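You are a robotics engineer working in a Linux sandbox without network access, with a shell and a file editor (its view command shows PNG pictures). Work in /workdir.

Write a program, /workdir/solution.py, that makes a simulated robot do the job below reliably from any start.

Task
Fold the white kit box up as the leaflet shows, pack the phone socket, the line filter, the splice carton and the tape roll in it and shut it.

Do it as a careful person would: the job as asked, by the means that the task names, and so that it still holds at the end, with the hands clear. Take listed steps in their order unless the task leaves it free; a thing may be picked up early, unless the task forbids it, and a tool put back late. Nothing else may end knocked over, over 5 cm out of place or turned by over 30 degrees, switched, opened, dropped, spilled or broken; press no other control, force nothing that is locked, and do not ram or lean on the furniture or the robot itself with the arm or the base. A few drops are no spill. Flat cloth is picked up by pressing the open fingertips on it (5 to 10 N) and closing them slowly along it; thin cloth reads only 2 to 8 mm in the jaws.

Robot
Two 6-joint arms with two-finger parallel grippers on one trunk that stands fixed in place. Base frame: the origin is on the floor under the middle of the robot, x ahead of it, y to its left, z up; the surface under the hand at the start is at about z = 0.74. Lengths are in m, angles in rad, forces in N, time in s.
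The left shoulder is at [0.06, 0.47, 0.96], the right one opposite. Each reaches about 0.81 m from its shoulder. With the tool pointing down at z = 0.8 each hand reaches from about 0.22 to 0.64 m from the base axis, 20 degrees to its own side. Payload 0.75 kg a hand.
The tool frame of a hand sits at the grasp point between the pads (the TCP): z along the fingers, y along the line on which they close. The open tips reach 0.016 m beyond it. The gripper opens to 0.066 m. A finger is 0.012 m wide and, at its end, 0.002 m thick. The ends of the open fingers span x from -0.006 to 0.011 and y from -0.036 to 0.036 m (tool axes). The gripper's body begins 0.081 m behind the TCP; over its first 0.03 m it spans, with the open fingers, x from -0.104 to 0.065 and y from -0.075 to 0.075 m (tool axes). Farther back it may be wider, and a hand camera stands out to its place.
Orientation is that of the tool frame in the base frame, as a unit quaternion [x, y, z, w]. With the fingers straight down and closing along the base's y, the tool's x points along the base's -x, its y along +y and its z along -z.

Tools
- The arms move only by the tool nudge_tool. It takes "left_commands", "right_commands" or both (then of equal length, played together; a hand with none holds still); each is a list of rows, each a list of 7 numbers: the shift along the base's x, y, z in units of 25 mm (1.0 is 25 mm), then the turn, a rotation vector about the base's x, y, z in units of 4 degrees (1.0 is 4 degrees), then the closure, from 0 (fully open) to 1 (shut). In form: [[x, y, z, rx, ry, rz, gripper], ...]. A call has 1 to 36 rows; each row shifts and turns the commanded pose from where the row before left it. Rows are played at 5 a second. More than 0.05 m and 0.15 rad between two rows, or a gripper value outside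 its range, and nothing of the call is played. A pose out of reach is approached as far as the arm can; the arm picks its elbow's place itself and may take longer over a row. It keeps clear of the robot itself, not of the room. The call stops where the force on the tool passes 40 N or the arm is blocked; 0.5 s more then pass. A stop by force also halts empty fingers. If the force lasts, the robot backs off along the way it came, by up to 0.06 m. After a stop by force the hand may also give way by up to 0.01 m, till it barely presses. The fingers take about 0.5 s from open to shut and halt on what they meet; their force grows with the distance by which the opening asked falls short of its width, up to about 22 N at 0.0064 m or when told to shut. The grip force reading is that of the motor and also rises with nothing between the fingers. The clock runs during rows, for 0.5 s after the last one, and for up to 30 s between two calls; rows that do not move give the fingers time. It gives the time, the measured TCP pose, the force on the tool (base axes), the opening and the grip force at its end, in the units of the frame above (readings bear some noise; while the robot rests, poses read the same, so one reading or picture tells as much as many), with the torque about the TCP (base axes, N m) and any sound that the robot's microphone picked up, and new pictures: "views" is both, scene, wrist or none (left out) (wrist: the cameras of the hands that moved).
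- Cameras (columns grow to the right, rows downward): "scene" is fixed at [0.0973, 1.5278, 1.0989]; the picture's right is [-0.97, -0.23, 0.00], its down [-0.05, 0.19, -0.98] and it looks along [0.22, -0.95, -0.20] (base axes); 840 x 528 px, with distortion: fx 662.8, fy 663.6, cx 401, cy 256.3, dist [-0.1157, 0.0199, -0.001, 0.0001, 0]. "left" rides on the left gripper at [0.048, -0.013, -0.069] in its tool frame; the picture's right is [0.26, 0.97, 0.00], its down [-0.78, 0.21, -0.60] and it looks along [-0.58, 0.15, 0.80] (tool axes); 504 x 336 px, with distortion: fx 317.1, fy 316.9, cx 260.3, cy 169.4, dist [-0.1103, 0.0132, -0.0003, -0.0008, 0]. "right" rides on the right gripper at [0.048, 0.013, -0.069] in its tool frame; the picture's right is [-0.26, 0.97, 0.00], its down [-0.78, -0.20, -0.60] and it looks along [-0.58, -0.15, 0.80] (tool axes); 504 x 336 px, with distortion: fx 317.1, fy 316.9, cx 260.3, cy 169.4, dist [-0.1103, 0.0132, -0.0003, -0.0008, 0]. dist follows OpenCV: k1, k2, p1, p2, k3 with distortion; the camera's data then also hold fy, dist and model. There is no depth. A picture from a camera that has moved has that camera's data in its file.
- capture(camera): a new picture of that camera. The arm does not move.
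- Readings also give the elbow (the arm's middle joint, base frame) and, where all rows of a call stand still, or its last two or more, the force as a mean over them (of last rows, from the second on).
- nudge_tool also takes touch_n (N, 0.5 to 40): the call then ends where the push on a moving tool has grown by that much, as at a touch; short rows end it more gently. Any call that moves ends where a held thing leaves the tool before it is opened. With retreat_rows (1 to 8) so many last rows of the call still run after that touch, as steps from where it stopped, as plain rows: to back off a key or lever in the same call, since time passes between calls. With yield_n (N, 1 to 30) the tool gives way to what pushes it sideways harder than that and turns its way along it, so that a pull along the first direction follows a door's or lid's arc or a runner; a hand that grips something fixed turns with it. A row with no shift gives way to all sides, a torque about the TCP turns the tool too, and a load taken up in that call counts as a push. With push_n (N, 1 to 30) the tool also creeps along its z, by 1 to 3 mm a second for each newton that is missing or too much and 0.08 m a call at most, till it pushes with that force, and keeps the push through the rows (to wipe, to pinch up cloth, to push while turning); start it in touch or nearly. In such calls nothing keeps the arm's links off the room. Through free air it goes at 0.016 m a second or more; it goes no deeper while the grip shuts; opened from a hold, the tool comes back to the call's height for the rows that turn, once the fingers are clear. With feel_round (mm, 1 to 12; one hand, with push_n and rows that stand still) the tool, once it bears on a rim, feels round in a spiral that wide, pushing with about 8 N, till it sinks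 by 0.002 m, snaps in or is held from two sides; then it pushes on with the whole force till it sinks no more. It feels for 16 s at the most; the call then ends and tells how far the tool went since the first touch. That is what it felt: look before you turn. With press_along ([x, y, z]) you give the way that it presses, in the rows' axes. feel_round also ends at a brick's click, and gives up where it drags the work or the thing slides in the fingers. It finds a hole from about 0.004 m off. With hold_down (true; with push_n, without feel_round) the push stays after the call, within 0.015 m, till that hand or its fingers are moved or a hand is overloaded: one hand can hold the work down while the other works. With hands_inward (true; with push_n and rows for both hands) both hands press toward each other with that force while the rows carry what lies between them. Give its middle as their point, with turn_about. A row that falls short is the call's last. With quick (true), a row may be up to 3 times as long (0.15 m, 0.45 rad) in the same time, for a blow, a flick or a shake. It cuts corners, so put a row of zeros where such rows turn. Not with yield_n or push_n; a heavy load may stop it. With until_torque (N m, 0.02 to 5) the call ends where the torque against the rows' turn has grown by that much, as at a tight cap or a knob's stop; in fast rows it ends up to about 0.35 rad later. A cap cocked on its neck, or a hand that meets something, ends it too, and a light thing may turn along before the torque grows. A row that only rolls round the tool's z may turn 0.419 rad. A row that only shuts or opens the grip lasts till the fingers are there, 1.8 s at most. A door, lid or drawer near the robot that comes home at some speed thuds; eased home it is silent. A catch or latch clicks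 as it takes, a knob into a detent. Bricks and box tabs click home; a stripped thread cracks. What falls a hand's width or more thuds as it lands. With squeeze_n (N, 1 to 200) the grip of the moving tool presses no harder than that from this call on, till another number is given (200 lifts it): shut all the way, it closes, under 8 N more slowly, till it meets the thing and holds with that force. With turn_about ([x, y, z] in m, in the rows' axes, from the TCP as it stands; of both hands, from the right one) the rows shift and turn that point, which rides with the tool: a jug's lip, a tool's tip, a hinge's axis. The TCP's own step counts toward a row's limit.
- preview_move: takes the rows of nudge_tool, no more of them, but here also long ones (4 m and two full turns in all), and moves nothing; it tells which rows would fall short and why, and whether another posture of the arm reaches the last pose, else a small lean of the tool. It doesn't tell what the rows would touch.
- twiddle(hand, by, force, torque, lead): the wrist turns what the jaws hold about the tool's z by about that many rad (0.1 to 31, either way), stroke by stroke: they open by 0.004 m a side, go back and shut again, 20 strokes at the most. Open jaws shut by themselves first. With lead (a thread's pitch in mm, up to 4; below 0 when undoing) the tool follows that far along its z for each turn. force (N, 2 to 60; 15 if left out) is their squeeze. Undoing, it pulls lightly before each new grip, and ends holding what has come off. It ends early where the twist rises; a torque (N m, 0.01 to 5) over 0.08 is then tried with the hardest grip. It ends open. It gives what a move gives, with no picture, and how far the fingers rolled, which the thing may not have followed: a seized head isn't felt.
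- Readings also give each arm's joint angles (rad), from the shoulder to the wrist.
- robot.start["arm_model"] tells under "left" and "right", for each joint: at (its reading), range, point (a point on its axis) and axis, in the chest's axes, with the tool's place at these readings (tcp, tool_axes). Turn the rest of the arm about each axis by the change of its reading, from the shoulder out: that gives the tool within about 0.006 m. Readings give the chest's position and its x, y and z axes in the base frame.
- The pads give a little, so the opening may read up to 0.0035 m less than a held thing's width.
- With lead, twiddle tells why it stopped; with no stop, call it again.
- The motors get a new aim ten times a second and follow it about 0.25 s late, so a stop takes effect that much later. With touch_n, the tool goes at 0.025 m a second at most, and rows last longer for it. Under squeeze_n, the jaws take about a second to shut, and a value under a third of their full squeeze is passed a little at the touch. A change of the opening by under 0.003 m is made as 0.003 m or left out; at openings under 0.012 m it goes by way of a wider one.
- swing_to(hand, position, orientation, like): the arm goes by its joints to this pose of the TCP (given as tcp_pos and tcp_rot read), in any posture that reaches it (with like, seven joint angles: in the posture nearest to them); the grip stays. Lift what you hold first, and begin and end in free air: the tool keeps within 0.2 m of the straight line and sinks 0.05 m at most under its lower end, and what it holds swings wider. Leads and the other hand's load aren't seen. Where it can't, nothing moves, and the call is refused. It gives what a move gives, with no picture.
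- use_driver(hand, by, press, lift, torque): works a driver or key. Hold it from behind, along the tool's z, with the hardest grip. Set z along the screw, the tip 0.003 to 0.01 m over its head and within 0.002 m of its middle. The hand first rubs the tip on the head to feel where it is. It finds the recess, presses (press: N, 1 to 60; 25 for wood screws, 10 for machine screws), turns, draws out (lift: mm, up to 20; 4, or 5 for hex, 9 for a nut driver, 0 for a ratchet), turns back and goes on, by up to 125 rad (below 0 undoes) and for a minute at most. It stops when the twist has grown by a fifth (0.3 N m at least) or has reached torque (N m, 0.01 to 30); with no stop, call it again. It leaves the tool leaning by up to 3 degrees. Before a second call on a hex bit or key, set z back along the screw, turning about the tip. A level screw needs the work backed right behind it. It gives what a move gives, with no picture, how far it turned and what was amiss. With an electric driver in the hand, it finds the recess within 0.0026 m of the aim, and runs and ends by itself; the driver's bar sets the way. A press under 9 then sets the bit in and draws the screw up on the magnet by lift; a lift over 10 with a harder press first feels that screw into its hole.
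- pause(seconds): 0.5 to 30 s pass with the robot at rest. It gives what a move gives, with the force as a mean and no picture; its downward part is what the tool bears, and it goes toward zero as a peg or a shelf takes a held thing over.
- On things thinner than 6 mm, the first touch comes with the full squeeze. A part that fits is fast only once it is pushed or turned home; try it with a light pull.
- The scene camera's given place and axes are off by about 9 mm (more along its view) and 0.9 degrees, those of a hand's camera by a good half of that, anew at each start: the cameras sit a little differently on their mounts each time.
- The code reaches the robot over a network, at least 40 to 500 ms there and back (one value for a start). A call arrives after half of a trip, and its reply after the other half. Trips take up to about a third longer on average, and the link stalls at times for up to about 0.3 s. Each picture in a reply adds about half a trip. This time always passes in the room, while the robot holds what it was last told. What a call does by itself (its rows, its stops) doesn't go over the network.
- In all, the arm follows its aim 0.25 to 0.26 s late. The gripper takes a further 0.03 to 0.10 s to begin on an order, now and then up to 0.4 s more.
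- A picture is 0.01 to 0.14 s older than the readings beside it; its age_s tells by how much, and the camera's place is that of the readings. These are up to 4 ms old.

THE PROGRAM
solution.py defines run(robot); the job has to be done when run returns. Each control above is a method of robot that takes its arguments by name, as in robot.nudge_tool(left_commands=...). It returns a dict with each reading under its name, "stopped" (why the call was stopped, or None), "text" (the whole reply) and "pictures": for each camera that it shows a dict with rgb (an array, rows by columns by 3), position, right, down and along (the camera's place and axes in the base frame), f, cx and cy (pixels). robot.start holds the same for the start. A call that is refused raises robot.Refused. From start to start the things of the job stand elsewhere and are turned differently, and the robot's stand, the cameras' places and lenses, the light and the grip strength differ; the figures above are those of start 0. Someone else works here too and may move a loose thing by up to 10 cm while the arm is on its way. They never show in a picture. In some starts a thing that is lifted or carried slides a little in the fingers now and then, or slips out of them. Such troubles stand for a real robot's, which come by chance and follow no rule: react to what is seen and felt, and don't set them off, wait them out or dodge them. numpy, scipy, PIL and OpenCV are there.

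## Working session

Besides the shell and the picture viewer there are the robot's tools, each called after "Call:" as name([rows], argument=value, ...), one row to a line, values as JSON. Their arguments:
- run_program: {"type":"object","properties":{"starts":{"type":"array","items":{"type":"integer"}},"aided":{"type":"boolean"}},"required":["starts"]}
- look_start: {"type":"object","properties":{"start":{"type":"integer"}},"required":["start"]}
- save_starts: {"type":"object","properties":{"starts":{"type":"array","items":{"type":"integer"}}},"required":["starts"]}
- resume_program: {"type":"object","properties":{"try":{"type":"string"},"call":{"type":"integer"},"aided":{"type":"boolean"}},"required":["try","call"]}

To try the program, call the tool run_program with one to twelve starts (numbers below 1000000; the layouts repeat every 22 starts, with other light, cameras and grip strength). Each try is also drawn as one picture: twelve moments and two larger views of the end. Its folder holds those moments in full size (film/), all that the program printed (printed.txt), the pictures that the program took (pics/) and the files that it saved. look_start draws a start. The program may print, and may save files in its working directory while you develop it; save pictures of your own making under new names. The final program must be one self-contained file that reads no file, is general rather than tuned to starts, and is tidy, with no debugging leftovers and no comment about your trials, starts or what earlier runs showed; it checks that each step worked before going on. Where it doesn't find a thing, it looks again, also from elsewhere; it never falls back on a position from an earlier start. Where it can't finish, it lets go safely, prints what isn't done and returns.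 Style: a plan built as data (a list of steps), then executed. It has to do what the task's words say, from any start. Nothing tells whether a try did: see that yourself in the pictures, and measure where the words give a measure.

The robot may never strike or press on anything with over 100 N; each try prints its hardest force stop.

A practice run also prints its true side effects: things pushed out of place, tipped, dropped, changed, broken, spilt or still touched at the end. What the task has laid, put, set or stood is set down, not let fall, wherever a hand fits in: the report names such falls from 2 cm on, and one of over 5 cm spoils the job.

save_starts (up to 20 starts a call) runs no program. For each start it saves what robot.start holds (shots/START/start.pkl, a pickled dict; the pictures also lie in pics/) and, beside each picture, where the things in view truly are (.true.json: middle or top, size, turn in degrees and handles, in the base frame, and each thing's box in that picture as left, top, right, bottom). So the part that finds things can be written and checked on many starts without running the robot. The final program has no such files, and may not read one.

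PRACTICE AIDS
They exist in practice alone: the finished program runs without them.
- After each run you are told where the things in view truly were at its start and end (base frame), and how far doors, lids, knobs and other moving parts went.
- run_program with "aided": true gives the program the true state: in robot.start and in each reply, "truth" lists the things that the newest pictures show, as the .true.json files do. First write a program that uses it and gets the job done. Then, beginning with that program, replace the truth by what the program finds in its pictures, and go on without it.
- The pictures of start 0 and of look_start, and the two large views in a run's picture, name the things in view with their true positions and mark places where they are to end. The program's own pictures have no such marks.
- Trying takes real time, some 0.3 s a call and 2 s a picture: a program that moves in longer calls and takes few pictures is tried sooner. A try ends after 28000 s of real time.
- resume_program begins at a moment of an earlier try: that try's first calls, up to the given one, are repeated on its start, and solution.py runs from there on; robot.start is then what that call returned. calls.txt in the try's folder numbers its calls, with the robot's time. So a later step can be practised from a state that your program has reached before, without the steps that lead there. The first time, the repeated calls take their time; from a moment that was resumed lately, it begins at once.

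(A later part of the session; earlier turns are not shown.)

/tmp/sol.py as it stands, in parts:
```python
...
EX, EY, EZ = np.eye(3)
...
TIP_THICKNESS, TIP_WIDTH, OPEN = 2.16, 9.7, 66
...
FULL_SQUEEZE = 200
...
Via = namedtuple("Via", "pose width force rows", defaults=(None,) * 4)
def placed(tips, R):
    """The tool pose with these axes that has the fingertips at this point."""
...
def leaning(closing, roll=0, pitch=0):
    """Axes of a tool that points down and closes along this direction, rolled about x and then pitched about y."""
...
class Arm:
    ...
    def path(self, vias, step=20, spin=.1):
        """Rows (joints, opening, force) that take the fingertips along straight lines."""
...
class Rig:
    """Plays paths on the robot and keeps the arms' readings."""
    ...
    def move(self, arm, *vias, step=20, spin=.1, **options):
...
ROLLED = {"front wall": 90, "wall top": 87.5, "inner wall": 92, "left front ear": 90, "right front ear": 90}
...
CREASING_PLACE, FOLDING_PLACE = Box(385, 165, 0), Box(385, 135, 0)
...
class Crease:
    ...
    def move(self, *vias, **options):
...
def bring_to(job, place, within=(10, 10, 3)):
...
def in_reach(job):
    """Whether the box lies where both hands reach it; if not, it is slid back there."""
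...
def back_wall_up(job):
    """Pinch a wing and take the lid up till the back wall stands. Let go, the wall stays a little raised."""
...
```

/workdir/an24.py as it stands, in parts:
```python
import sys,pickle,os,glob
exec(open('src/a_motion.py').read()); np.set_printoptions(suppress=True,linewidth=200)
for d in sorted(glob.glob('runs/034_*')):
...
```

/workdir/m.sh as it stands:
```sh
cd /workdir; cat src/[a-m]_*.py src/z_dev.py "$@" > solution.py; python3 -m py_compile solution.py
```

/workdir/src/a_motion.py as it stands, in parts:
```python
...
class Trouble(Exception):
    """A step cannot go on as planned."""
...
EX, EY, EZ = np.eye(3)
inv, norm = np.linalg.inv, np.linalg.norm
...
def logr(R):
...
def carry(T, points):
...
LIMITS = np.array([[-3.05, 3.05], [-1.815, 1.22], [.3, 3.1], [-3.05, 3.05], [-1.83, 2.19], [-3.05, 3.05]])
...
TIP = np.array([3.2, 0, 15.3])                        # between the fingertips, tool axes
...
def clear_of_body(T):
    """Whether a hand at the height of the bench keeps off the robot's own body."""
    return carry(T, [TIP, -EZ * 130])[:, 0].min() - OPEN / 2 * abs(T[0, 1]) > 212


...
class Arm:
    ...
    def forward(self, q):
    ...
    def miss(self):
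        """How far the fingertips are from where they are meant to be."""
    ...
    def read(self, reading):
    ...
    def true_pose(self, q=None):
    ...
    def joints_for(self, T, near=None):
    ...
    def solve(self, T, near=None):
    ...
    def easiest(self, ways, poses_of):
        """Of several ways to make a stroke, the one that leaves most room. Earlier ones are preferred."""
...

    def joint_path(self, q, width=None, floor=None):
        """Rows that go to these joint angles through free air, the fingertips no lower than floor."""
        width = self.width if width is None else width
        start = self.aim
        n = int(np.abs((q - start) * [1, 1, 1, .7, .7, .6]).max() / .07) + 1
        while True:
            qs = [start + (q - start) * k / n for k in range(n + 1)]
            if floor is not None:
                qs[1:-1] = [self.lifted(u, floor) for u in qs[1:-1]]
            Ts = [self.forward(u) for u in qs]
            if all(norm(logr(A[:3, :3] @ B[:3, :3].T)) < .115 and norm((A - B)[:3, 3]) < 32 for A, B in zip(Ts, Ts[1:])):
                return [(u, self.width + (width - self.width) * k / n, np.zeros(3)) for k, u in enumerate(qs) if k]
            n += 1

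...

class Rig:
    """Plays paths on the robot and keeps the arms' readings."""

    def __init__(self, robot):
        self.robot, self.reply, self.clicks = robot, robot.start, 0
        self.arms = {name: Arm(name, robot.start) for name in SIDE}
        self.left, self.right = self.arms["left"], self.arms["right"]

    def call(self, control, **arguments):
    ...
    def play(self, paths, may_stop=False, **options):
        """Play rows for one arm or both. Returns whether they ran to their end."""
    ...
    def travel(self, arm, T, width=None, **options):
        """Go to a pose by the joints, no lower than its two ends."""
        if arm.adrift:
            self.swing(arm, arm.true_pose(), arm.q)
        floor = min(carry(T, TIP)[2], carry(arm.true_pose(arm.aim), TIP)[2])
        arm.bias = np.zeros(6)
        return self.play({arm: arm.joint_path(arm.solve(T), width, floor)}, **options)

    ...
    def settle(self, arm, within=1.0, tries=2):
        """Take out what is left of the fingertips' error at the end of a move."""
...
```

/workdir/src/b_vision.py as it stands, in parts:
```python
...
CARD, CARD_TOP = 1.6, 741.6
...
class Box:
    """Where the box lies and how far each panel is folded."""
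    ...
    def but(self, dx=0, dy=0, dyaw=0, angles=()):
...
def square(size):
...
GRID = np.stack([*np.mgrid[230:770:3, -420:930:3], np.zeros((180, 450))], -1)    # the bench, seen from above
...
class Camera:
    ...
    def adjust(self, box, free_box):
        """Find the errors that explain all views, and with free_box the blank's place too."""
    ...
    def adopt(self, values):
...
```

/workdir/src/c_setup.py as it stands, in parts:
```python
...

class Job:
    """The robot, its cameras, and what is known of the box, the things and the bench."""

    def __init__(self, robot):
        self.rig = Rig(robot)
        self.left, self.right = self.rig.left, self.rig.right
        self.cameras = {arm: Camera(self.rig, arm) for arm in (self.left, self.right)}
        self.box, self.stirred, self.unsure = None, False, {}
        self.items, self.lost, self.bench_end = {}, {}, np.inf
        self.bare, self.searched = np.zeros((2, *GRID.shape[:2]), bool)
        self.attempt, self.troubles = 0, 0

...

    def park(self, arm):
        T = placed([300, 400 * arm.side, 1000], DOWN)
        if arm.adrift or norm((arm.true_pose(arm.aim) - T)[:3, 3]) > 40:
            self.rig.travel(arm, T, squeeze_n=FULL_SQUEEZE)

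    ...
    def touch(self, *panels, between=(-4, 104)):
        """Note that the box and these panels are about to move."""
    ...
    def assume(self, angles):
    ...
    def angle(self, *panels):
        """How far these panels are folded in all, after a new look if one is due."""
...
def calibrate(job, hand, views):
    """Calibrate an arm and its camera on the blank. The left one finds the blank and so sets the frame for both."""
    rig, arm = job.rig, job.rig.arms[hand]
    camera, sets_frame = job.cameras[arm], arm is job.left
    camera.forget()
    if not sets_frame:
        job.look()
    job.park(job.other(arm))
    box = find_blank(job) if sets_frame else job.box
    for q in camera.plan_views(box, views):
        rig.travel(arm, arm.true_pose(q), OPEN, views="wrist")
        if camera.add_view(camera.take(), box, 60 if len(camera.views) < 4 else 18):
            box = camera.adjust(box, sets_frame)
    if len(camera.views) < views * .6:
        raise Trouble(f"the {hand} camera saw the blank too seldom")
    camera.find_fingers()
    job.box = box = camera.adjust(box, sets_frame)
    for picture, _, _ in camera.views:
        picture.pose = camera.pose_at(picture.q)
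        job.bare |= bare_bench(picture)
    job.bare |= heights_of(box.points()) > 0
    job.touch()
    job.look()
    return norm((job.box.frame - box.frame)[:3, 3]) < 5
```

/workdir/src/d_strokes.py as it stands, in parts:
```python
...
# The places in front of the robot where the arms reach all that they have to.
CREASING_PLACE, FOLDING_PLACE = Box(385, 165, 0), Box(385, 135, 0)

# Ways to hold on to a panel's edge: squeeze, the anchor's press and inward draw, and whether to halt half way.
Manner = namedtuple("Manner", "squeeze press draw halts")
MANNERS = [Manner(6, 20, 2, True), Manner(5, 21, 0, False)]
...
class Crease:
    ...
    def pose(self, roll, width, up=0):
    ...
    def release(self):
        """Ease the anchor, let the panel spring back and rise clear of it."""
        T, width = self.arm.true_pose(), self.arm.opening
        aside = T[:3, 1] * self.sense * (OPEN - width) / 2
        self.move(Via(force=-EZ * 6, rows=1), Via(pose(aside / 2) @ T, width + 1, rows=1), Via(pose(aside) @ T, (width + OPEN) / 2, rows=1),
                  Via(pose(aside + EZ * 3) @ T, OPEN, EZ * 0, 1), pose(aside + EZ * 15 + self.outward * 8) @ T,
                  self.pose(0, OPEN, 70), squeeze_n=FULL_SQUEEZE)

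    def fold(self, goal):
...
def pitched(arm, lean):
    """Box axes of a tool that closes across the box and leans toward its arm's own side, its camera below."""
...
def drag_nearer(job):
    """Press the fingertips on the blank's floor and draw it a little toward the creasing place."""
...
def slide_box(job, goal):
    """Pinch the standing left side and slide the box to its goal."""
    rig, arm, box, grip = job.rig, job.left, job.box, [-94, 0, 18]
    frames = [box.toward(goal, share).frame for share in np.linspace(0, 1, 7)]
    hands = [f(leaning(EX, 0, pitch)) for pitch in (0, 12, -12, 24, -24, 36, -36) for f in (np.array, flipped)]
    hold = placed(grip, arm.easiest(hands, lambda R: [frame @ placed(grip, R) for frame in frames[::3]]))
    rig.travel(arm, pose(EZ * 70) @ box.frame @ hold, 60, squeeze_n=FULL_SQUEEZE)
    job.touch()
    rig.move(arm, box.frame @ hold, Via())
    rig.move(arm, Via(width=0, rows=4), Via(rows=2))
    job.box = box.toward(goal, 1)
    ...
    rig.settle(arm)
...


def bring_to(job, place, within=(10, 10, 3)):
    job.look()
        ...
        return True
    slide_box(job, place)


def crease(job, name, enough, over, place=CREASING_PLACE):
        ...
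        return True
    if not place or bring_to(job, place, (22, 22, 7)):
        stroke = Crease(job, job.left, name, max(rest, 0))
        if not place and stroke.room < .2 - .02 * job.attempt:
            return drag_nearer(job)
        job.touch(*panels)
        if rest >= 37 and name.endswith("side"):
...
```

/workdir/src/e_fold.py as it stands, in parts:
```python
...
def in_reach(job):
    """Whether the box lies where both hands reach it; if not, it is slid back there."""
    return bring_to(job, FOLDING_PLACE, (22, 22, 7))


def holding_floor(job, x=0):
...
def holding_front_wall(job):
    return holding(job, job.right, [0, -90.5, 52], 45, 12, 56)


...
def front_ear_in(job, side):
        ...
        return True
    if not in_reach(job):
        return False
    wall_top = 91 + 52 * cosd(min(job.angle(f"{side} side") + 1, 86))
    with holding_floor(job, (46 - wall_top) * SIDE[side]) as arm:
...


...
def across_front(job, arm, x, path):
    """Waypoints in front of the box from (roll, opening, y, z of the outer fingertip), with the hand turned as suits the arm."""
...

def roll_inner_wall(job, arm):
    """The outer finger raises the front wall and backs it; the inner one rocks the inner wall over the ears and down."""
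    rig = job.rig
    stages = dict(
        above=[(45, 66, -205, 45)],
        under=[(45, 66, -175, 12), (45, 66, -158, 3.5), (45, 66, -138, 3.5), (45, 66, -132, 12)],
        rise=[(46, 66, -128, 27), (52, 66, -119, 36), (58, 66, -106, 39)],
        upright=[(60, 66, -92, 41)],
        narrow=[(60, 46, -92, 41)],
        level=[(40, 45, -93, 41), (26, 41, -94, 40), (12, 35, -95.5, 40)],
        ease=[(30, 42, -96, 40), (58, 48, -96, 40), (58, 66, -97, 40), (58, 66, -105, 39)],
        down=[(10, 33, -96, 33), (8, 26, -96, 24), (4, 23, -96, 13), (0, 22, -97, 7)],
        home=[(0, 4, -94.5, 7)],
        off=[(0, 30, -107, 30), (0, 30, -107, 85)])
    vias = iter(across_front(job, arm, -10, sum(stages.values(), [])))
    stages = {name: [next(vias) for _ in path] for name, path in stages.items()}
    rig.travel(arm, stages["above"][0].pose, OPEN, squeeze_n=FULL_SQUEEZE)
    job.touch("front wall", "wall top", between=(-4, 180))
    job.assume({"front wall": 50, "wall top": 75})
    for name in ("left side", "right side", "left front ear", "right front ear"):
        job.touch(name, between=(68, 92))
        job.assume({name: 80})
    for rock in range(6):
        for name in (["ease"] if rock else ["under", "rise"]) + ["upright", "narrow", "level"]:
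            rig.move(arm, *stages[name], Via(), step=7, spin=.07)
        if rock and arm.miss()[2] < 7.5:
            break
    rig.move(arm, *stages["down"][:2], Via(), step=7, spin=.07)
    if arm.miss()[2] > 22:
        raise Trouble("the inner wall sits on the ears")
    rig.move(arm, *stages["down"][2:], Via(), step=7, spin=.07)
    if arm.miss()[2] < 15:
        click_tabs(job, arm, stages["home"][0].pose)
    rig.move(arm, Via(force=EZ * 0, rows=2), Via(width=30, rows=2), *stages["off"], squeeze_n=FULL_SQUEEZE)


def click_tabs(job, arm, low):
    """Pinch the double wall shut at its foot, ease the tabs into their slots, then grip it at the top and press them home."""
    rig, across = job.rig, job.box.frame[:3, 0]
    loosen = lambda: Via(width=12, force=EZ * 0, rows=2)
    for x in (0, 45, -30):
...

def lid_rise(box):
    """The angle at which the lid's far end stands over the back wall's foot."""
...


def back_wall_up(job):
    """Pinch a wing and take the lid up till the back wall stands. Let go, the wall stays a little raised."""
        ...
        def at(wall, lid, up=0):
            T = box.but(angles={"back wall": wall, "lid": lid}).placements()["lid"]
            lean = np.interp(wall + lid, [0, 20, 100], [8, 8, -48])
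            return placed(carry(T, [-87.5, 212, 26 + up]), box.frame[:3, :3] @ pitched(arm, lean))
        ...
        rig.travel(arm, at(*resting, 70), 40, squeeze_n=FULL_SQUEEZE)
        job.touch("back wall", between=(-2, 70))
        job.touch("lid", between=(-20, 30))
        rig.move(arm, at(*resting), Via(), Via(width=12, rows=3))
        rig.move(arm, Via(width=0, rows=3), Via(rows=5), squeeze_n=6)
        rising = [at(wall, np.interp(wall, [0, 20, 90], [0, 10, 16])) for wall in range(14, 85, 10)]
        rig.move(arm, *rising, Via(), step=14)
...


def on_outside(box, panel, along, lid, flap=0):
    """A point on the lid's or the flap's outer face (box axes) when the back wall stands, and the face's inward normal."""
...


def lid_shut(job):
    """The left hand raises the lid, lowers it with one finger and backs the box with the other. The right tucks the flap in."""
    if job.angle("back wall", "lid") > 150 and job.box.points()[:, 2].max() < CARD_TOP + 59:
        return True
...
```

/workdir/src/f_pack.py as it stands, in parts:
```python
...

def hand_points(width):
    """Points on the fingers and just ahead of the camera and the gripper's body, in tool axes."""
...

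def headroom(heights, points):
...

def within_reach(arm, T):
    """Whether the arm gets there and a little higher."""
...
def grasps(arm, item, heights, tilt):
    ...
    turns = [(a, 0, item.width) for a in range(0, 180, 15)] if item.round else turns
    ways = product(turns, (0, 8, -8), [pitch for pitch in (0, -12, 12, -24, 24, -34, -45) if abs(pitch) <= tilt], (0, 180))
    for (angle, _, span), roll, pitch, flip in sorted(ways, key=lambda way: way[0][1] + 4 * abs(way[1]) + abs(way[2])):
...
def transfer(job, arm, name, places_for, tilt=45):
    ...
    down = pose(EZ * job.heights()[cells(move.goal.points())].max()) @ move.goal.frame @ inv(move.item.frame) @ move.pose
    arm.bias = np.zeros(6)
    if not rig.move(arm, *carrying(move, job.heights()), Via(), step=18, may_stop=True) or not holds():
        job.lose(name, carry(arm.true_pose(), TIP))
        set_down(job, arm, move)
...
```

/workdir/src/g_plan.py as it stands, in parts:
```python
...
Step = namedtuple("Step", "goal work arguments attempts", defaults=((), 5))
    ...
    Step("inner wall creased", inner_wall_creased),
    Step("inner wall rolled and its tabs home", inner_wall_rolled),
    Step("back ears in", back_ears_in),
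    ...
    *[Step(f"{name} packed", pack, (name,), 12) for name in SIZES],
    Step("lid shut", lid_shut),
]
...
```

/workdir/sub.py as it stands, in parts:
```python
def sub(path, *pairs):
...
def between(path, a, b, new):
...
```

```bash
cd /workdir && sed -n '/^class Camera/,/^def /p' src/b_vision.py; sed -n '/^class Box/,/^def /p' src/b_vision.py | head -70; cat t3.py; cat fall.sh fo.sh
```

```text
class Camera:
    """A hand's camera. Its pictures of the flat blank and of the fingers calibrate it and its arm."""

    def __init__(self, rig, arm):
        self.rig, self.arm, self.rng = rig, arm, np.random.default_rng(1)
        self.last = Picture(rig.robot.start["pictures"][arm.name], arm)
        self.mount = self.last.mount
        self.forget()

    def forget(self):
        self.views, self.fingers, self.tints, self.hidden = [], None, None, None
        self.adopt(np.zeros(24))

    def pose_at(self, q, values=None):
        offsets, mount, base, tool = (self.values if values is None else values).reshape(4, 6)
        return twist(base) @ self.arm.forward(q + offsets) @ twist(tool) @ twist(mount) @ self.mount

    def take(self):
        """The picture of the last move, or a new one."""
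        name = self.arm.name
        shot = self.rig.reply.get("pictures", {}).pop(name, None) or self.rig.robot.capture(camera=name)["pictures"][name]
        picture = self.last = Picture(shot, self.arm)
        picture.pose = self.pose_at(picture.q)
        picture.fingers = picture.dark if self.hidden is None else self.hidden
        picture.hidden = picture.dark | picture.fingers
        picture.judge(*(self.tints or self.guess_tints(picture)))
        return picture

    @staticmethod
    def guess_tints(picture):
        tints = picture.tint[picture.smooth[..., 0] >= np.percentile(picture.smooth[..., 0], 40)]
        card, bench = np.percentile(tints, [97, 25])
        return (card, bench) if card > 1.25 * bench else (1.6 * bench, bench)

    def aim(self, target, distance, R):
        """The tool pose with these axes from which the camera sees the target in its middle."""
        T = pose(R=R) @ self.mount
        return pose(np.asarray(target) - T[:3, 2] * distance - T[:3, 3], R)

    def add_view(self, picture, box, slack):
        """Fit the camera's pose to the flat blank's outline. Returns whether it fits."""
        T = box.frame @ inv(search_box([picture], box, slack, slack / 6, max(3, slack / 10))[0].frame) @ picture.pose
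        for reach in (16, 12, 8, 5, 3, 2):
            points, pixels, normals = box_edges(picture, box, T)[2:5]
            found, good = find_edges(picture.blue if reach < 8 else picture.paleness, pixels, normals, reach, 14)
            good &= picture.shows(pixels) & in_sight(picture, found)
            if good.sum() < 60:
                return False
            errors = lambda x: ((picture.project(points[good], T @ twist(x)) - found[good]) * normals[good]).sum(1)
            fit = least_squares(lambda x: np.r_[errors(x), x[:3] / 50, x[3:] * 5], np.zeros(6),
                                loss="cauchy", f_scale=reach / 4, x_scale=[1] * 3 + [.003] * 3)
            T = T @ twist(fit.x)
        expected = in_sight(picture, pixels).sum()
        if (np.abs(fit.fun[:-6]) < .7).sum() < max(50, .65 * expected):
            return False
        weight = np.linalg.cholesky(fit.jac.T @ fit.jac).T
        self.views.append((picture, inv(box.frame) @ T, weight))
        inner, outer = (np.median(sample(picture.tint, pixels[good] + s * normals[good])) for s in (-6, 6))
        self.tints = (inner, outer) if self.tints is None else tuple(.7 * np.array(self.tints) + .3 * np.array([inner, outer]))
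        return True

    def find_fingers(self):
        """Against the brightest background of all views, find the fingers' edges and mask them."""
        picture = self.views[0][0]
        red = np.sort([view[0].smooth[..., 0] for view in self.views], 0)[-2]
        self.hidden = cv2.dilate((red < .55 * np.median(red)).astype(np.uint8), square(9))
        points, along, outward = finger_samples()
        x = np.zeros(6)
        for reach in (30, 15, 6, 3, 2):
            pixels, normals = image_normals(picture, points, along, outward, twist(x) @ self.mount)
            found, good = find_edges(-red, pixels, normals, reach, 25)
            good &= picture.shows(found)

            def errors(x, p=points[good], f=found[good], n=normals[good]):
                return ((picture.project(p, twist(x) @ self.mount) - f) * n).sum(1)
            x = least_squares(lambda x: np.r_[errors(x), x / SPREADS[6:12] / 4], x, loss="soft_l1",
                              f_scale=reach / 4, x_scale=SPREADS[6:12]).x
        self.fingers = errors

    def adjust(self, box, free_box):
        """Find the errors that explain all views, and with free_box the blank's place too."""
        def errors(x):
            frame = box.but(*x[24:] * free_box).frame
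            parts = [x[:24] / SPREADS, x[24:] / 200]
            for picture, seen, weight in self.views:
                D = inv(frame @ seen) @ self.pose_at(picture.q, x[:24])
                parts.append(weight @ np.r_[D[:3, 3], cv2.Rodrigues(D[:3, :3])[0].ravel()] * 1.2)
            if self.fingers:
                parts.append(self.fingers(x[6:12]) * 3)
            return np.concatenate(parts)
        fit = least_squares(errors, np.r_[self.values, 0, 0, 0], x_scale=np.r_[SPREADS, 10, 10, 1], loss="soft_l1", f_scale=3)
        self.adopt(fit.x[:24])
        self.misfits = norm(fit.fun[27:27 + 6 * len(self.views)].reshape(-1, 6), axis=1)
        box = box.but(*fit.x[24:] * free_box)
        if len(self.views) > 5 and self.misfits.max() > max(12, 4 * np.median(self.misfits)):
            del self.views[self.misfits.argmax()]
            return self.adjust(box, free_box)
        return box

    def adopt(self, values):
        self.values = np.array(values)
        offsets, _, base, tool = self.values.reshape(4, 6)
        self.arm.offsets, self.arm.base, self.arm.tool = offsets, twist(base), twist(tool)

    def viewpoints(self, frame, extent, distances, floor, count):
        """Joint angles from which the camera looks down at points within this extent of a frame's origin."""
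        arm, options = self.arm, []
        for _ in range(8000):
            tilt, nod, spin, *offset = self.rng.uniform(-1, 1, 6)
            R = turn(EX, 40 * tilt) @ turn(EY, 35 * nod) @ turn(EZ, 140 * spin) @ DOWN
            if (R @ self.mount[:3, 2])[2] > -.72:
                continue
            T = self.aim(carry(frame, np.multiply(offset, [*extent, 0])), self.rng.uniform(*distances), R)
            x, _, z = T[:3, 3]
            if 270 < x < 490 and 270 < x - 130 * R[0, 2] < 490 and z > floor and arm.room([T]) > .25:
                q = arm.joints_for(T)
                options += [q] * int(abs(q[3]) < 1.3 and abs(q[5]) < 2.6)
            if len(options) == count:
                break
        return options

    def plan_views(self, box, count):
        """Poses over the blank that tell most about the errors, in a short order."""
        options, gains = self.viewpoints(box.frame @ pose(EY * 60), (50, 210), (230, 400), BENCH + 100, 120), []
        for q in options:
            C = inv(self.pose_at(q))
            moved = [C @ self.pose_at(q, self.values + d) for d in np.diag(SPREADS) * .01]
            J = np.array([np.r_[D[:3, 3] / .5, logr(D[:3, :3]) / .0015] for D in moved]).T * 100
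            gains.append(J.T @ J)
        known, chosen = np.eye(24), []
        while len(chosen) < min(count, len(options)):
            k = max(set(range(len(options))) - set(chosen), key=lambda k: np.linalg.slogdet(known + gains[k])[1])
            known = known + gains[k]
            chosen.append(k)
        return sorted((options[k] for k in chosen), key=lambda q: q[5] * np.sign(-self.arm.q[5] + 1e-9))
class Box:
    """Where the box lies and how far each panel is folded."""

    def __init__(self, x, y, yaw, angles=None):
        self.x, self.y, self.yaw = x, y, yaw
        self.angles = dict(angles or dict.fromkeys(PANELS, 0.))

    def but(self, dx=0, dy=0, dyaw=0, angles=()):
        return Box(self.x + dx, self.y + dy, self.yaw + dyaw, {**self.angles, **dict(angles)})

    @property
    def frame(self):
        return pose([self.x, self.y, CARD_TOP], about_z(np.radians(self.yaw)))

    def placements(self):
        """For each panel, the pose that takes points of the flat blank to the base frame."""
        placed = {"floor": self.frame}
        for name, panel in list(PANELS.items())[1:]:
            placed[name] = placed[panel.parent]
            if self.angles[name]:
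                pivot = np.abs(panel.outward) * panel.hinge - EZ * CARD / 2
                R = turn(np.cross(panel.outward, EZ), self.angles[name])
                placed[name] = placed[name] @ pose(pivot - R @ pivot, R)
        return placed

    def points(self):
        return np.concatenate([carry(T, FACES[name]) for name, T in self.placements().items()])

    def toward(self, other, share):
        """The box this share of the way to another place, turning about the middle of the blank."""
        start, end = (carry(box.frame, EY * 85) for box in (self, other))
        yaw = self.yaw + (other.yaw - self.yaw) * share
        return Box(*(start + (end - start) * share - turn(EZ, yaw) @ EY * 85)[:2], yaw, self.angles)

    def rim(self, depths=0):
        """The panels' edges, at these depths under their inner faces: points, directions along them and off the panels."""
        T = np.array(list(self.placements().values()))[RIM_OWNER]
        turned = lambda vectors: (T[:, :3, :3] @ vectors[..., None])[..., 0]
        return (turned(RIM_POINTS - np.multiply.outer(depths, EZ)) + T[:, :3, 3],
                turned(np.cross(EZ, RIM_OUTWARD)), turned(RIM_OUTWARD))

    def faces(self, eye):
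        """For each panel, whether the eye sees its outer face, and whether the face seen is bright."""
        T = np.array(list(self.placements().values()))
        outer = ((eye - T[:, :3, 3]) * T[:, :3, 2]).sum(1) < 0
        return outer, ~outer | (T[:, 2, 2] < -.4)

    def seen_through(self, eye, points):
        """The panel met first on each line of sight through these points (-1 for none), and at what share of their distance."""
        first, nearest = np.full(points.shape[:-1], -1), np.full(points.shape[:-1], np.inf)
        for k, ((normals, limits), T) in enumerate(zip(HULLS.values(), self.placements().values())):
            e, p = (eye - T[:3, 3]) @ T[:3, :3], (points - T[:3, 3]) @ T[:3, :3]
            drop = e[2] - p[..., 2]
            reach = (e[2] + CARD * (e[2] < 0)) / np.where(np.abs(drop) < 1e-6, 1e-6, drop)
            hit = e[:2] + (p[..., :2] - e[:2]) * reach[..., None]
            met = (reach > 0) & (reach < nearest) & (hit @ normals - limits < .2).all(-1)
            first[met], nearest[met] = k, reach[met]
        return first, nearest


# ---------------------------------------------------------------- pictures

def square(size):
import sys,pickle,numpy as np
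exec(''.join(open(f).read() for f in sorted(__import__('glob').glob('src/[a-m]_*.py'))))
class R: pass
r=R(); r.start=pickle.load(open('shots/0/start.pkl','rb')); job=Job(r)
import json
for i in range(22):
    t=json.load(open(f'shots/{i}/pics/000_scene.true.json')); t=t if isinstance(t,list) else t.get('things',t)
    b=[x for x in t if x['name']=='white kit box'][0]; job.box=Box(b['centre'][0]*1000,b['centre'][1]*1000,b['yaw'])
    o=[]
    for rest in (0,22,45):
        s=Crease(job,job.left,'left side',rest); o.append(f'{s.room:.2f} p{s.pitch}')
    print(i,round(job.box.x),round(job.box.y),job.box.yaw,o)
for dx in (0,-10,-22):
    job.box=Box(385+dx,165,0); print(dx,[(n[:7],round(Crease(job,job.left,n,r).room,2)) for n in ('left side','left lid wing') for r in (0,45,65)])
cp /workdir/solution.py /tmp/sol.py; export SOL=/tmp/sol.py OMP_NUM_THREADS=1 OPENBLAS_NUM_THREADS=1
echo ${@:-$(seq 0 21)} | tr ' ' '\n' | xargs -P 2 -I{} sh -c 'python3 /workdir/fake.py {} > /tmp/fake{}.txt 2>&1'
for s in "$@"; do echo -n "$s: "; cat /tmp/fake$s.txt | grep -v "^# \|cal [18]\|heard\|True$\|^  d[0-9]" | sed 's/ n[0-9]* / /' | uniq | tr '\n' '|' | sed 's/  */ /g; s/tilt0 //g; s/skew0 //g; s/plan //g; s/line f/F/g; s/splice/C/g; s/phone/S/g; s/tape r/T/g' | cut -c1-900; echo; done
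```

```bash
cd /workdir && cp -r src old/src_062 && cat sub.py && cat > /tmp/e1.py <<'E'
from sub import *
A,C,D,E_,F,G=('src/a_motion.py','src/c_setup.py','src/d_strokes.py','src/e_fold.py','src/f_pack.py','src/g_plan.py')
s=open(A).read()
i=s.index('    def joint_path('); j=s.index('class Rig:')
s=s[:i]+'''    def joint_path(self, q, width, rise):
        """Rows that go to these joint angles through free air. rise tells how far a pose on the way has to be raised."""
        n = int(np.abs((q - self.aim) * [1, 1, 1, .7, .7, .6]).max() / .06) + 1
        straight = np.linspace(self.aim, q, n + 1)
        rises = [rise(self.true_pose(u)) for u in straight]
        ahead, qs = [self.lifted(u, max(rises[max(k - 1, 0):k + 2])) for k, u in enumerate(straight)] + [q], [self.aim]
        while ahead:
            A, B = self.forward(qs[-1]), self.forward(ahead[0])
            if norm(logr(A[:3, :3] @ B[:3, :3].T)) > .115 or norm((A - B)[:3, 3]) > 32:
                ahead.insert(0, (qs[-1] + ahead[0]) / 2)
            elif np.abs(ahead[0] - qs[-1]).max() > 1e-4:
                qs.append(ahead.pop(0))
            else:
                del ahead[0]
        return [(u, w, np.zeros(3)) for u, w in zip(qs[1:] or [q], np.linspace(self.width, width, max(len(qs), 2))[1:])]

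    def lifted(self, q, height):
        """The joint angles that raise the tool by this height, or as much of it as the arm can."""
        for part in np.arange(height, 1, -15):
            up = self.joints_for(pose(EZ * part) @ self.true_pose(q), q)
            if up is not None and np.abs(up - q).max() < .6 and (np.clip(up, *(LIMITS + [.03, -.03]).T) == up).all():
                return up
        return q


'''+s[j:]
open(A,'w').write(s)
sub(A,'''    def __init__(self, robot):
        self.robot, self.reply, self.clicks = robot, robot.start, 0
''','''    def __init__(self, robot, obstacles):
        self.robot, self.reply, self.clicks, self.obstacles = robot, robot.start, 0, obstacles
''',
'''        """Go to a pose by the joints, no lower than its two ends."""
''','''        """Go to a pose by the joints, no lower than its two ends and over all that is in the way."""
''',
'''        arm.bias = np.zeros(6)
        return self.play({arm: arm.joint_path(arm.solve(T), width, floor)}, **options)
''','''        arm.bias, clearance = np.zeros(6), self.obstacles()
        rise = lambda U: max(floor - carry(U, TIP)[2], 12 - clearance(U))
        return self.play({arm: arm.joint_path(arm.solve(T), arm.width if width is None else width, rise)}, **options)
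''',
'abs(T[0, 1]) > 212','abs(T[0, 1]) > 234')
E
grep -n "joint_path\|Rig(" src/*.py fake.py | grep -v "^src/x"
```

```text
def sub(path, *pairs):
    s=open(path).read()
    for a,b in zip(pairs[::2],pairs[1::2]):
        assert s.count(a)==1,(path,a,s.count(a)); s=s.replace(a,b)
    open(path,'w').write(s)
def between(path, a, b, new):
    s=open(path).read(); i=s.index(a); j=s.index(b,i) if b else len(s); open(path,'w').write(s[:i]+new+s[j:])
src/a_motion.py:277:    def joint_path(self, q, width=None, floor=None):
src/a_motion.py:354:        return self.play({arm: arm.joint_path(arm.solve(T), width, floor)}, **options)
src/c_setup.py:33:        self.rig = Rig(robot)
```

```bash
cd /workdir && cat >> /tmp/e1.py <<'E'
s=open(F).read(); i=s.index('def hand_points('); j=s.index('def within_reach('); part=s[i:j]; open(F,'w').write(s[:i]+s[j:])
sub(C,'class Job:\n',part+'class Job:\n',
'self.rig = Rig(robot)','self.rig = Rig(robot, self.obstacles)',
'''    def park(self, arm):''','''    def obstacles(self):
        """A function that tells how far a hand at some pose keeps over the box and the things."""
        heights, hand = cv2.dilate(self.heights(), square(11)) if self.box else np.zeros(GRID.shape[:2]), hand_points(OPEN)
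        return lambda T: headroom(heights, carry(T, hand))

    def park(self, arm):''',
'''    job.box = box = camera.adjust(box, sets_frame)
''','''    box = camera.adjust(box, sets_frame)
    job.box = box = camera.align(box, placed([290, 200, CARD_TOP], leaning(EX))) if sets_frame else box
''')
sub('src/b_vision.py','''    def viewpoints(self''','''    def align(self, box, T):
        """Shift the frame along the bench, the box with it, till it agrees with the robot's own readings at this pose."""
        shift = (self.arm.forward(self.arm.solve(T)) - T)[:2, 3]
        self.adopt(self.values + np.r_[np.zeros(12), shift, np.zeros(10)])
        return box.but(*shift)

    def viewpoints(self''')
sub(D,'Box(385, 165, 0), Box(385, 135, 0)','Box(392, 165, 0), Box(388, 135, 0)',
'''        self.move(Via(force=-EZ * 6, rows=1), Via(pose(aside / 2) @ T, width + 1, rows=1), Via(pose(aside) @ T, (width + OPEN) / 2, rows=1),
                  Via(pose(aside + EZ * 3) @ T, OPEN, EZ * 0, 1), pose(aside + EZ * 15 + self.outward * 8) @ T,
                  self.pose(0, OPEN, 70), squeeze_n=FULL_SQUEEZE)
''','''        self.move(Via(width=width + 1, rows=1), Via(force=-EZ * 6, rows=1))
        self.move(Via(pose(aside / 2) @ T, rows=1), Via(pose(aside) @ T, (width + OPEN) / 2, rows=1), Via(pose(aside + EZ * 3) @ T, OPEN, EZ * 0, 1),
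                  pose(aside + EZ * 15 + self.outward * 8) @ T, self.pose(0, OPEN, 70), squeeze_n=FULL_SQUEEZE)
''',
'bring_to(job, place, (22, 22, 7))','bring_to(job, place, ROUGHLY)',
'''
# Ways to hold on''','''CLOSELY, ROUGHLY = (8, 10, 3), (16, 22, 6)    # how near to such a place the box is brought: x, y, turn

# Ways to hold on''',
'within=(10, 10, 3)','within=CLOSELY')
sub(E_,'bring_to(job, FOLDING_PLACE, (22, 22, 7))','bring_to(job, FOLDING_PLACE, ROUGHLY)',
'[0, -90.5, 52], 45, 12, 56)','[0, -90.5, 52], 45, 17, 56)',
'[0, 20, 100], [8, 8, -48])','[0, 14, 92], [28, 20, -48])',
'Via(rows=5), squeeze_n=6)\n        rising','Via(rows=5), squeeze_n=4)\n        rising',
'[0, 20, 90], [0, 10, 16]','[0, 20, 90], [0, 6, 10]',
'''    if not in_reach(job):
        return False
    rig, box, arm, helper''','''    if not (back_wall_up(job) and in_reach(job)):
        return False
    rig, box, arm, helper''',
'''    if job.angle("back wall", "lid") > 150 and''','''    job.touch("back wall", "lid", between=(-20, 104))
    if job.angle("back wall", "lid") > 150 and''')
sub(F,'product(turns, (0, 8, -8),','product(turns, (0, 8, -8, 16, -16)[:3 if tilt < 30 else 5],')
E
python3 - <<'E'
import sys; sys.path.insert(0,'/workdir'); exec(open('/tmp/e1.py').read())
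E
sed -n '/^def locate_box/,/^def /p' src/b_vision.py; grep -n "^GRID\|^SPREADS" -A1 src/b_vision.py
```

```text
def locate_box(pictures, box, loose):
    """Fit the box near where it was or, failing that, farther off. loose gives the range of angles of the panels that may have moved."""
    unsure = [member for name in loose for member in family(name)]
    fits, tried = [], []
    for slack in (0, 18, 50, 130):
        if slack > 18 and max(fit.share for fit in fits) > .85:
            break
        start = search_box(pictures, box, slack, slack / 4, 10, unsure)[0] if slack > 18 else box
        start = search_box(pictures, start, 18, 4, 3, unsure)[0] if slack else box
        start = fit_box(pictures, start, {}, unsure).box
        if all(norm(start.rim()[0] - other, axis=1).max() > 2 for other in tried):
            tried.append(start.rim()[0])
            start, lead = best_angles(pictures, start, loose)
            fit = fit_box(pictures, start, loose)
            fits.append(fit._replace(doubt=max(fit.doubt, 3 / (lead + .1))))
    return max(fits, key=lambda fit: fit.score)


# ---------------------------------------------------------------- the things to pack

BENCH = CARD_TOP - CARD
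SIZES = {"phone socket": (55, 55, 24), "line filter": (60, 40, 22), "splice carton": (70, 45, 25), "tape roll": (54, 54, 19)}
GRID = np.stack([*np.mgrid[230:770:3, -420:930:3], np.zeros((180, 450))], -1)    # the bench, seen from above


class Item:
    """One of the things to pack, lying flat."""

    def __init__(self, name, x, y, yaw):
        self.name, self.x, self.y, self.yaw = name, x, y, yaw
        self.length, self.width, self.height = SIZES[name]
        self.round = name == "tape roll"

    @property
    def frame(self):
        return pose([self.x, self.y, BENCH], about_z(np.radians(self.yaw)))

    def rim(self):
        """Points round its foot and the directions that lead off it, in its own axes."""
        if self.round:
            outward = np.array([[cosd(a), sind(a), 0] for a in range(0, 360, 9)])
            return outward * self.width / 2, outward
        return rim_samples(np.array([[1, -1], [1, 1], [-1, 1], [-1, -1]]) * [self.length, self.width] / 2, 5)

    def points(self):
        """Points all over its top."""
        rim = self.rim()[0]
        return carry(self.frame, np.concatenate([rim * scale for scale in np.linspace(.1, 1, 8)]) + EZ * self.height)


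def colour_of(picture, name):
388:GRID = np.stack([*np.mgrid[230:770:3, -420:930:3], np.zeros((180, 450))], -1)    # the bench, seen from above
389-
--
487:SPREADS = np.r_[.015, .015, .015, .06, .04, .05, [5] * 3, [.007] * 3, [8] * 3, [.012] * 3, .4, .4, .8, [.001] * 3]
488-
```

```bash
cd /workdir && cat > /tmp/e2.py <<'E'
from sub import *
A,C,D,E_,F,G=('src/a_motion.py','src/c_setup.py','src/d_strokes.py','src/e_fold.py','src/f_pack.py','src/g_plan.py')
sub(E_,'''    job.touch("back wall", "lid", between=(-20, 104))
''','',
'''        job.touch("back wall", between=(-2, 70))
        job.touch("lid", between=(-20, 30))
''','''        touch_lid(job)
''',
'''def back_wall_up(job):''','''def touch_lid(job):
    job.touch("back wall", between=(-2, 70))
    job.touch("lid", between=(-20, 30))


def back_wall_up(job):''',
'''def on_outside(''','''def lid_still_up(job):
    touch_lid(job)
    return back_wall_up(job)


def on_outside(''')
between(E_,'def roll_inner_wall(','def lid_rise(','''def roll_inner_wall(job, arm):
    """The outer finger raises the front wall and backs it; the inner one rocks the inner wall over the ears and down.

    The ears stand proud till the sides are upright. If rocking does not bring them down, the finger bears on the wall's top.
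    """
    rig = job.rig
    stages = dict(
        above=[(45, 66, -205, 45)],
        under=[(45, 66, -175, 12), (45, 66, -158, 3.5), (45, 66, -138, 3.5), (45, 66, -132, 12)],
        rise=[(46, 66, -128, 27), (52, 66, -119, 36), (58, 66, -106, 39)],
        upright=[(60, 66, -92, 41)],
        narrow=[(60, 46, -92, 41)],
        level=[(40, 45, -93, 41), (26, 41, -94, 40), (12, 35, -95.5, 40)],
        bear=[(58, 30, -94, 41), (54, 19, -95, 40), (48, 17, -95, 39), (30, 24, -95.5, 39), (12, 35, -95.5, 40)],
        ease=[(30, 42, -96, 40), (58, 48, -96, 40), (58, 66, -97, 40), (58, 66, -105, 39)],
        down=[(10, 33, -96, 33), (8, 26, -96, 24), (4, 23, -96, 13), (0, 22, -97, 7)],
        home=[(0, 4, -94.5, 7)])
    vias = iter(across_front(job, arm, -10, sum(stages.values(), [])))
    stages = {name: [next(vias) for _ in path] for name, path in stages.items()}
    rig.travel(arm, stages["above"][0].pose, OPEN, squeeze_n=FULL_SQUEEZE)
    job.touch("front wall", "wall top", between=(-4, 180))
    job.assume({"front wall": 50, "wall top": 75})
    for name in ("left side", "right side", "left front ear", "right front ear"):
        job.touch(name, between=(68, 92))
        job.assume({name: 80})
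    for rock in range(6):
        for name in (["ease"] if rock else ["under", "rise"]) + ["upright", "narrow"]:
            rig.move(arm, *stages[name], Via(), step=7, spin=.07)
        if rock in BEARING:
            a, b, c, d, e = stages["bear"]
            rig.move(arm, a._replace(rows=4), b._replace(rows=5), Via())
            rig.move(arm, c._replace(rows=3, force=-EZ * 10), Via(rows=2))
            rig.move(arm, d._replace(rows=5, force=-EZ * 3), e._replace(rows=5, force=EZ * 0), Via())
        else:
            rig.move(arm, *stages["level"], Via(), step=7, spin=.07)
        if rock and arm.miss()[2] < 7.5:
            break
    rig.move(arm, *stages["down"][:2], Via(), step=7, spin=.07)
    if arm.miss()[2] > 22:
        raise Trouble("the inner wall sits on the ears")
    rig.move(arm, *stages["down"][2:], Via(), step=7, spin=.07)
    low = stages["home"][0].pose
    rig.move(arm, Via(low, 0, rows=5), Via(rows=3), Via(width=12, rows=2), Via(rows=2))
    rig.move(arm, Via(width=0, rows=3), Via(rows=5), Via(force=-EZ * 12, rows=2), Via(rows=3), squeeze_n=6)
    rig.move(arm, Via(width=12, rows=3), Via(force=EZ * 0, rows=1), Via(width=30, rows=2), pose(EZ * 75) @ low)


BEARING = (2, 4)


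def press_tabs(job, arm):
    """Press on the wall's top over the tabs, which lie in their slots, till both have clicked."""
    rig = job.rig
    R = arm.easiest([f(pitched(arm, lean)) for lean in (0, 8) for f in (np.array, flipped)], lambda R: [job.box.frame @ placed([0, -90, 53], R)])
    for x in (0, 20, -20):
        T = job.box.frame @ placed([x, -90, 53.5], R)
        if rig.clicks < 2:
            rig.travel(arm, pose(EZ * 22) @ T, OPEN, squeeze_n=FULL_SQUEEZE)
            rig.move(arm, pose(EZ * 6) @ T, Via())
            rig.settle(arm)
            rig.move(arm, Via(T, rows=1), Via(force=-EZ * 22, rows=4), Via(rows=3), may_stop=True)
            rig.move(arm, Via(force=EZ * 0, rows=2), pose(EZ * 22) @ T)


def inner_wall_rolled(job):
    if job.rig.clicks >= 2:
        job.unsure = {}
        job.assume({**ROLLED, "left side": 89.5, "right side": 89.5})
        return True
    if in_reach(job):
        with holding_floor(job) as arm:
            roll_inner_wall(job, arm)
            press_tabs(job, arm)


''')
sub(G,'inner_wall_rolled),','inner_wall_rolled, (), 8),','''    Step("lid shut", lid_shut),''','''    Step("lid still up", lid_still_up),
    Step("lid shut", lid_shut, (), 7),''')
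E
python3 - <<'E'
import sys; sys.path.insert(0,'/workdir'); exec(open('/tmp/e2.py').read())
E
cat > src/x1.py <<'E'


RESUME = (62, 326); STOP = 19; BEARING = (1, 3)
E
sh m.sh; sh fall.sh 10 1 16 && sh fo.sh 10 1 16; python3 t3.py | awk '{print}' | head -30
```

```text
10: Not done: inner wall rolled and its tabs home; back ears in; back wall and lid up; S socket packed; Filter packed; C carton packed; Toll packed; lid still up; lid shut| l F -> 338,636| l S tilt12 -> 434,672|real 23 sim 1595.2000000000012 |||

1: Not done: inner wall rolled and its tabs home; back ears in; back wall and lid up; S socket packed; Filter packed; C carton packed; Toll packed; lid still up; lid shut| l S tilt34 -> 422,636| r F None| l F tilt45 -> 350,708|real 24 sim 1594.2000000000012 |||

16: Not done: inner wall rolled and its tabs home; back ears in; back wall and lid up; S socket packed; Filter packed; C carton packed; Toll packed; lid still up; lid shut|real 23 sim 1529.800000000001 |||

0 441 353 50.0 ['0.52 p0', '0.52 p0', '0.51 p0']
1 350 159 11.0 ['-1.00 p0', '-1.00 p0', '-1.00 p0']
2 411 174 37.0 ['0.41 p0', '0.41 p0', '0.40 p0']
3 480 17 5.0 ['0.18 p-28', '0.18 p-28', '0.16 p-28']
4 393 123 7.0 ['0.28 p0', '0.28 p0', '0.28 p0']
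5 453 145 34.0 ['0.34 p0', '0.34 p0', '0.33 p0']
6 453 129 18.0 ['0.32 p0', '0.32 p0', '0.30 p0']
7 514 222 -15.0 ['0.08 p0', '0.08 p0', '0.08 p-28']
8 468 290 -3.0 ['0.32 p0', '0.32 p0', '0.29 p0']
9 454 86 3.0 ['0.29 p-20', '0.29 p-20', '0.28 p20']
10 467 276 -24.0 ['0.29 p0', '0.29 p0', '0.25 p0']
11 419 178 7.0 ['0.32 p0', '0.32 p0', '0.30 p0']
12 486 170 23.0 ['0.32 p0', '0.32 p0', '0.30 p0']
13 472 229 21.0 ['0.29 p0', '0.29 p0', '0.28 p0']
14 421 92 6.0 ['0.28 p0', '0.28 p0', '0.27 p0']
15 464 47 -17.0 ['0.14 p-28', '0.14 p-28', '0.09 p-28']
16 352 80 5.0 ['-1.00 p0', '-1.00 p0', '-1.00 p0']
17 370 104 -16.0 ['0.28 p0', '0.28 p0', '0.29 p0']
18 473 211 17.0 ['0.31 p0', '0.31 p0', '0.29 p0']
19 472 221 -17.0 ['0.22 p0', '0.22 p0', '0.19 p0']
20 377 114 20.0 ['-1.00 p0', '-1.00 p0', '-1.00 p0']
21 435 16 -16.0 ['0.09 p-28', '0.09 p-28', '0.14 p-28']
0 [('left si', np.float64(0.36)), ('left si', np.float64(0.34)), ('left si', np.float64(0.31)), ('left li', np.float64(0.28)), ('left li', np.float64(0.3)), ('left li', np.float64(0.31))]
-10 [('left si', -1), ('left si', -1), ('left si', -1), ('left li', -1), ('left li', -1), ('left li', -1)]
-22 [('left si', -1), ('left si', -1), ('left si', -1), ('left li', -1), ('left li', -1), ('left li', -1)]
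```

```bash
cd /workdir && python3 - <<'E'
from sub import *
D='src/d_strokes.py'
sub(D,'''        if not place and stroke.room < .2 - .02 * job.attempt:
            return drag_nearer(job)
''','''        if stroke.room < (0 if place else max(.2 - .02 * job.attempt, 0)):
            return slide_box(job, place) if place else drag_nearer(job)
''','(16, 22, 6)','(20, 22, 7)','[-94, 0, 18]','[-92, 0, 18]')
E
cat fake.py | cut -c1-220
```

```text
# kinematic dry run without pictures: python3 fake.py START   (runs solution.py in /tmp/fSTART)
import sys,os,pickle,json,glob
os.environ['START']=sys.argv[1]; os.environ['FAKE']='1'; D_=f'/tmp/f{sys.argv[1]}'; os.makedirs(D_,exist_ok=True); os.chdir(D_); exec(compile(open(os.environ.get('SOL','/workdir/solution.py')).read(),'/workdir/solution.p
TRUE={}
for f in glob.glob(f'/workdir/shots/{START%22}/pics/*.true.json'):
    t=json.load(open(f)); TRUE.update({x['name']:x for x in (t['things'] if isinstance(t,dict) else t)})
WORLD={n:Item(n,TRUE[n]['centre'][0]*1000,TRUE[n]['centre'][1]*1000,TRUE[n]['yaw']) for n in SIZES if n in TRUE}
HID=pickle.load(open('/workdir/runs/033_start14/cal.pkl','rb'))['cams']
def frames():
    f=sys._getframe(1)
    while f: yield f; f=f.f_back
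class Fake:
    Refused=type('Refused',(Exception,),{})
    def __init__(s):
        s.d=pickle.load(open(f'/workdir/shots/{START%22}/start.pkl','rb')); s.arm={h:Arm(h,s.d) for h in SIDE}; s.q={h:a.q for h,a in s.arm.items()}; s.T={h:a.forward(a.q) for h,a in s.arm.items()}
        s.shot=s.d.pop('pictures'); s.t=0; s.S={h:200 for h in SIDE}; s.start=dict(s.rep(),pictures=s.shot)
    def rep(s,pics=(),text=''):
        d=dict(s.d,text=text,stopped=None,time_s=s.t)
        for h in SIDE: T=s.arm[h].forward(s.q[h]); d[h+'_tcp_pos']=T[:3,3]/1000; d[h+'_tcp_rot']=Rotation.from_matrix(T[:3,:3]).as_quat(); d[h+'_joint angles']=np.insert(s.q[h],2,0)
        d['pictures']={h:s.shot[h] for h in pics}; return d
    def capture(s,camera): return dict(pictures={camera:s.shot[camera]})
    def swing_to(s,hand,position,orientation,like): s.q[hand]=np.delete(like,2); s.T[hand]=s.arm[hand].forward(s.q[hand]); s.t+=2; return s.rep()
    def nudge_tool(s,**k):
        moved=[h for h in SIDE if h+'_commands' in k]; F={f.f_code.co_name:f for f in frames()}; who=[n for n in F if n not in('nudge_tool','g','call','play','move','travel')][:2]
        for h in moved:
            a=s.arm[h]; Q=[s.q[h]]; s.S[h]=k.get('squeeze_n',s.S[h]); mine=JOB.rig.arms[h]; low=9e9; near=9e9
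            for r in k[h+'_commands']:
                r=np.array(r); T=s.T[h]; T=s.T[h]=pose(T[:3,3]+r[:3]*25,expr(np.radians(r[3:6]*4))@T[:3,:3]); q=a.inverse(T,Q[-1]); assert q is not None,'out of reach'; Q.append(q)
                w=min(66,66*(1-r[6])+8*(s.S[h]<100))
                if 'transfer' in F and w<30: w=F['transfer'].f_locals['move'].span
                s.d[h+'_opening']=w/1000; s.d[h+'_gripper_force']=min(s.S[h],22); tips=carry(T,TIP)
                if tips[2]<830: near=min(near,carry(T,-EZ*130)[0],tips[0]-10)
            s.q[h]=mine.aim.copy(); Q=np.array(Q); v=np.abs(np.diff(Q,axis=0)).max(); m=np.abs(Q[:,4]).min()
            if v>.3 or m<.1 or k.get('quick') or near<205: say(f'   ~ {who} {h} n{len(Q)-1} maxstep {v:.2f} min q4 {m:.2f} near {min(near,999):.0f}',k.get('quick',''))
        s.t+=.2*len(k[moved[0]+'_commands'])+.8
        if 'transfer' in F and 'down' in F['transfer'].f_locals: m=F['transfer'].f_locals['move']; WORLD[m.goal.name]=m.goal
        return s.rep(moved if k.get('views') else (),'heard: click, click' if 'click_tabs' in F else '')
def _add(c,picture,box,slack): c.views.append((picture,0,0)); c.tints=(.96,.6); return True
def _adj(c,box,free): c.misfits=[]; return box
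def _ff(c): c.hidden=HID[c.arm.name][3]
Camera.add_view,Camera.adjust,Camera.find_fingers=_add,_adj,_ff
b=TRUE['white kit box']
def find_blank(job): return Box(b['centre'][0]*1000,b['centre'][1]*1000,b['yaw'])
def locate_box(pictures,box,loose):
    free=Freedom(box,loose); d=free.doubts(sum(free.promise(p) for p in pictures)).max()
    say(f'  d{d:.1f}' + '+' * (len(pictures) - 1), *[AB[n] for n in loose]) if d>1.1 or len(pictures)>1 else 0
    return Fit(box.but(angles={'wall top':min(box.angles['wall top'],8)} if 'wall top' in loose and len(loose)==1 else {}),1,1,d)
def find_item(p,name,known=None):
    if name not in WORLD: return None,0
    px=p.project(WORLD[name].points()); return WORLD[name],(p.shows(px)&(sample(p.fingers,px)==0)).mean()*.7
def bare_bench(p):
    px=p.project(GRID+EZ*BENCH); return p.shows(px)&(sample(p.fingers,px)==0)&(GRID[...,0]>280)&(GRID[...,0]<600)&(GRID[...,1]>-400)
Job.note_item=_note
run(Fake()); print(''.join(l[:170].rstrip()+'\n' for l in open('out.txt')))
```

```bash
cd /workdir && sed -i "s/'click_tabs' in F/'press_tabs' in F/" fake.py && sh m.sh && sh fall.sh 10 1 16 20 && sh fo.sh 10 1 16 20; sh m.sh src/x1.py
```

```text
10: The box is folded, packed and shut.| l F -> 338,636| l S tilt12 -> 434,672| l S -> 414,87| l F -> 343,104| l C None| r C tilt29 skew8 -> 338,-24| l C -> 430,162| l T None| r T -> 338,-24| l T -> 352,169|real 23 sim 1272.4 |||

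1: The box is folded, packed and shut.| l S tilt34 -> 422,636| r F None| l F tilt45 -> 350,708| l S -> 414,87| l F -> 343,104| l C tilt24 -> 430,162| l T None| r T -> 338,-24| l T -> 352,169|real 24 sim 1255.3999999999994 |||

16: The box is folded, packed and shut.| l S tilt24 -> 411,87| l F None| r F None| l F tilt29 skew-16 -> 338,-24| l F -> 343,104| l C None| r C -> 338,-24| l C -> 430,162| l T None| r T tilt34 skew15 -> 338,-24| l T -> 352,169|real 24 sim 1240.3999999999996 |||

20: The box is folded, packed and shut.| l S None| r S -> 338,-24| l S -> 414,87| l F None| r F tilt12 -> 338,-24| l F -> 343,104| l C None| r C -> 338,-24| l C -> 430,162| l T None| r T tilt12 skew15 -> 338,-24| l T -> 352,169|real 25 sim 1244.2000000000003 |||
```

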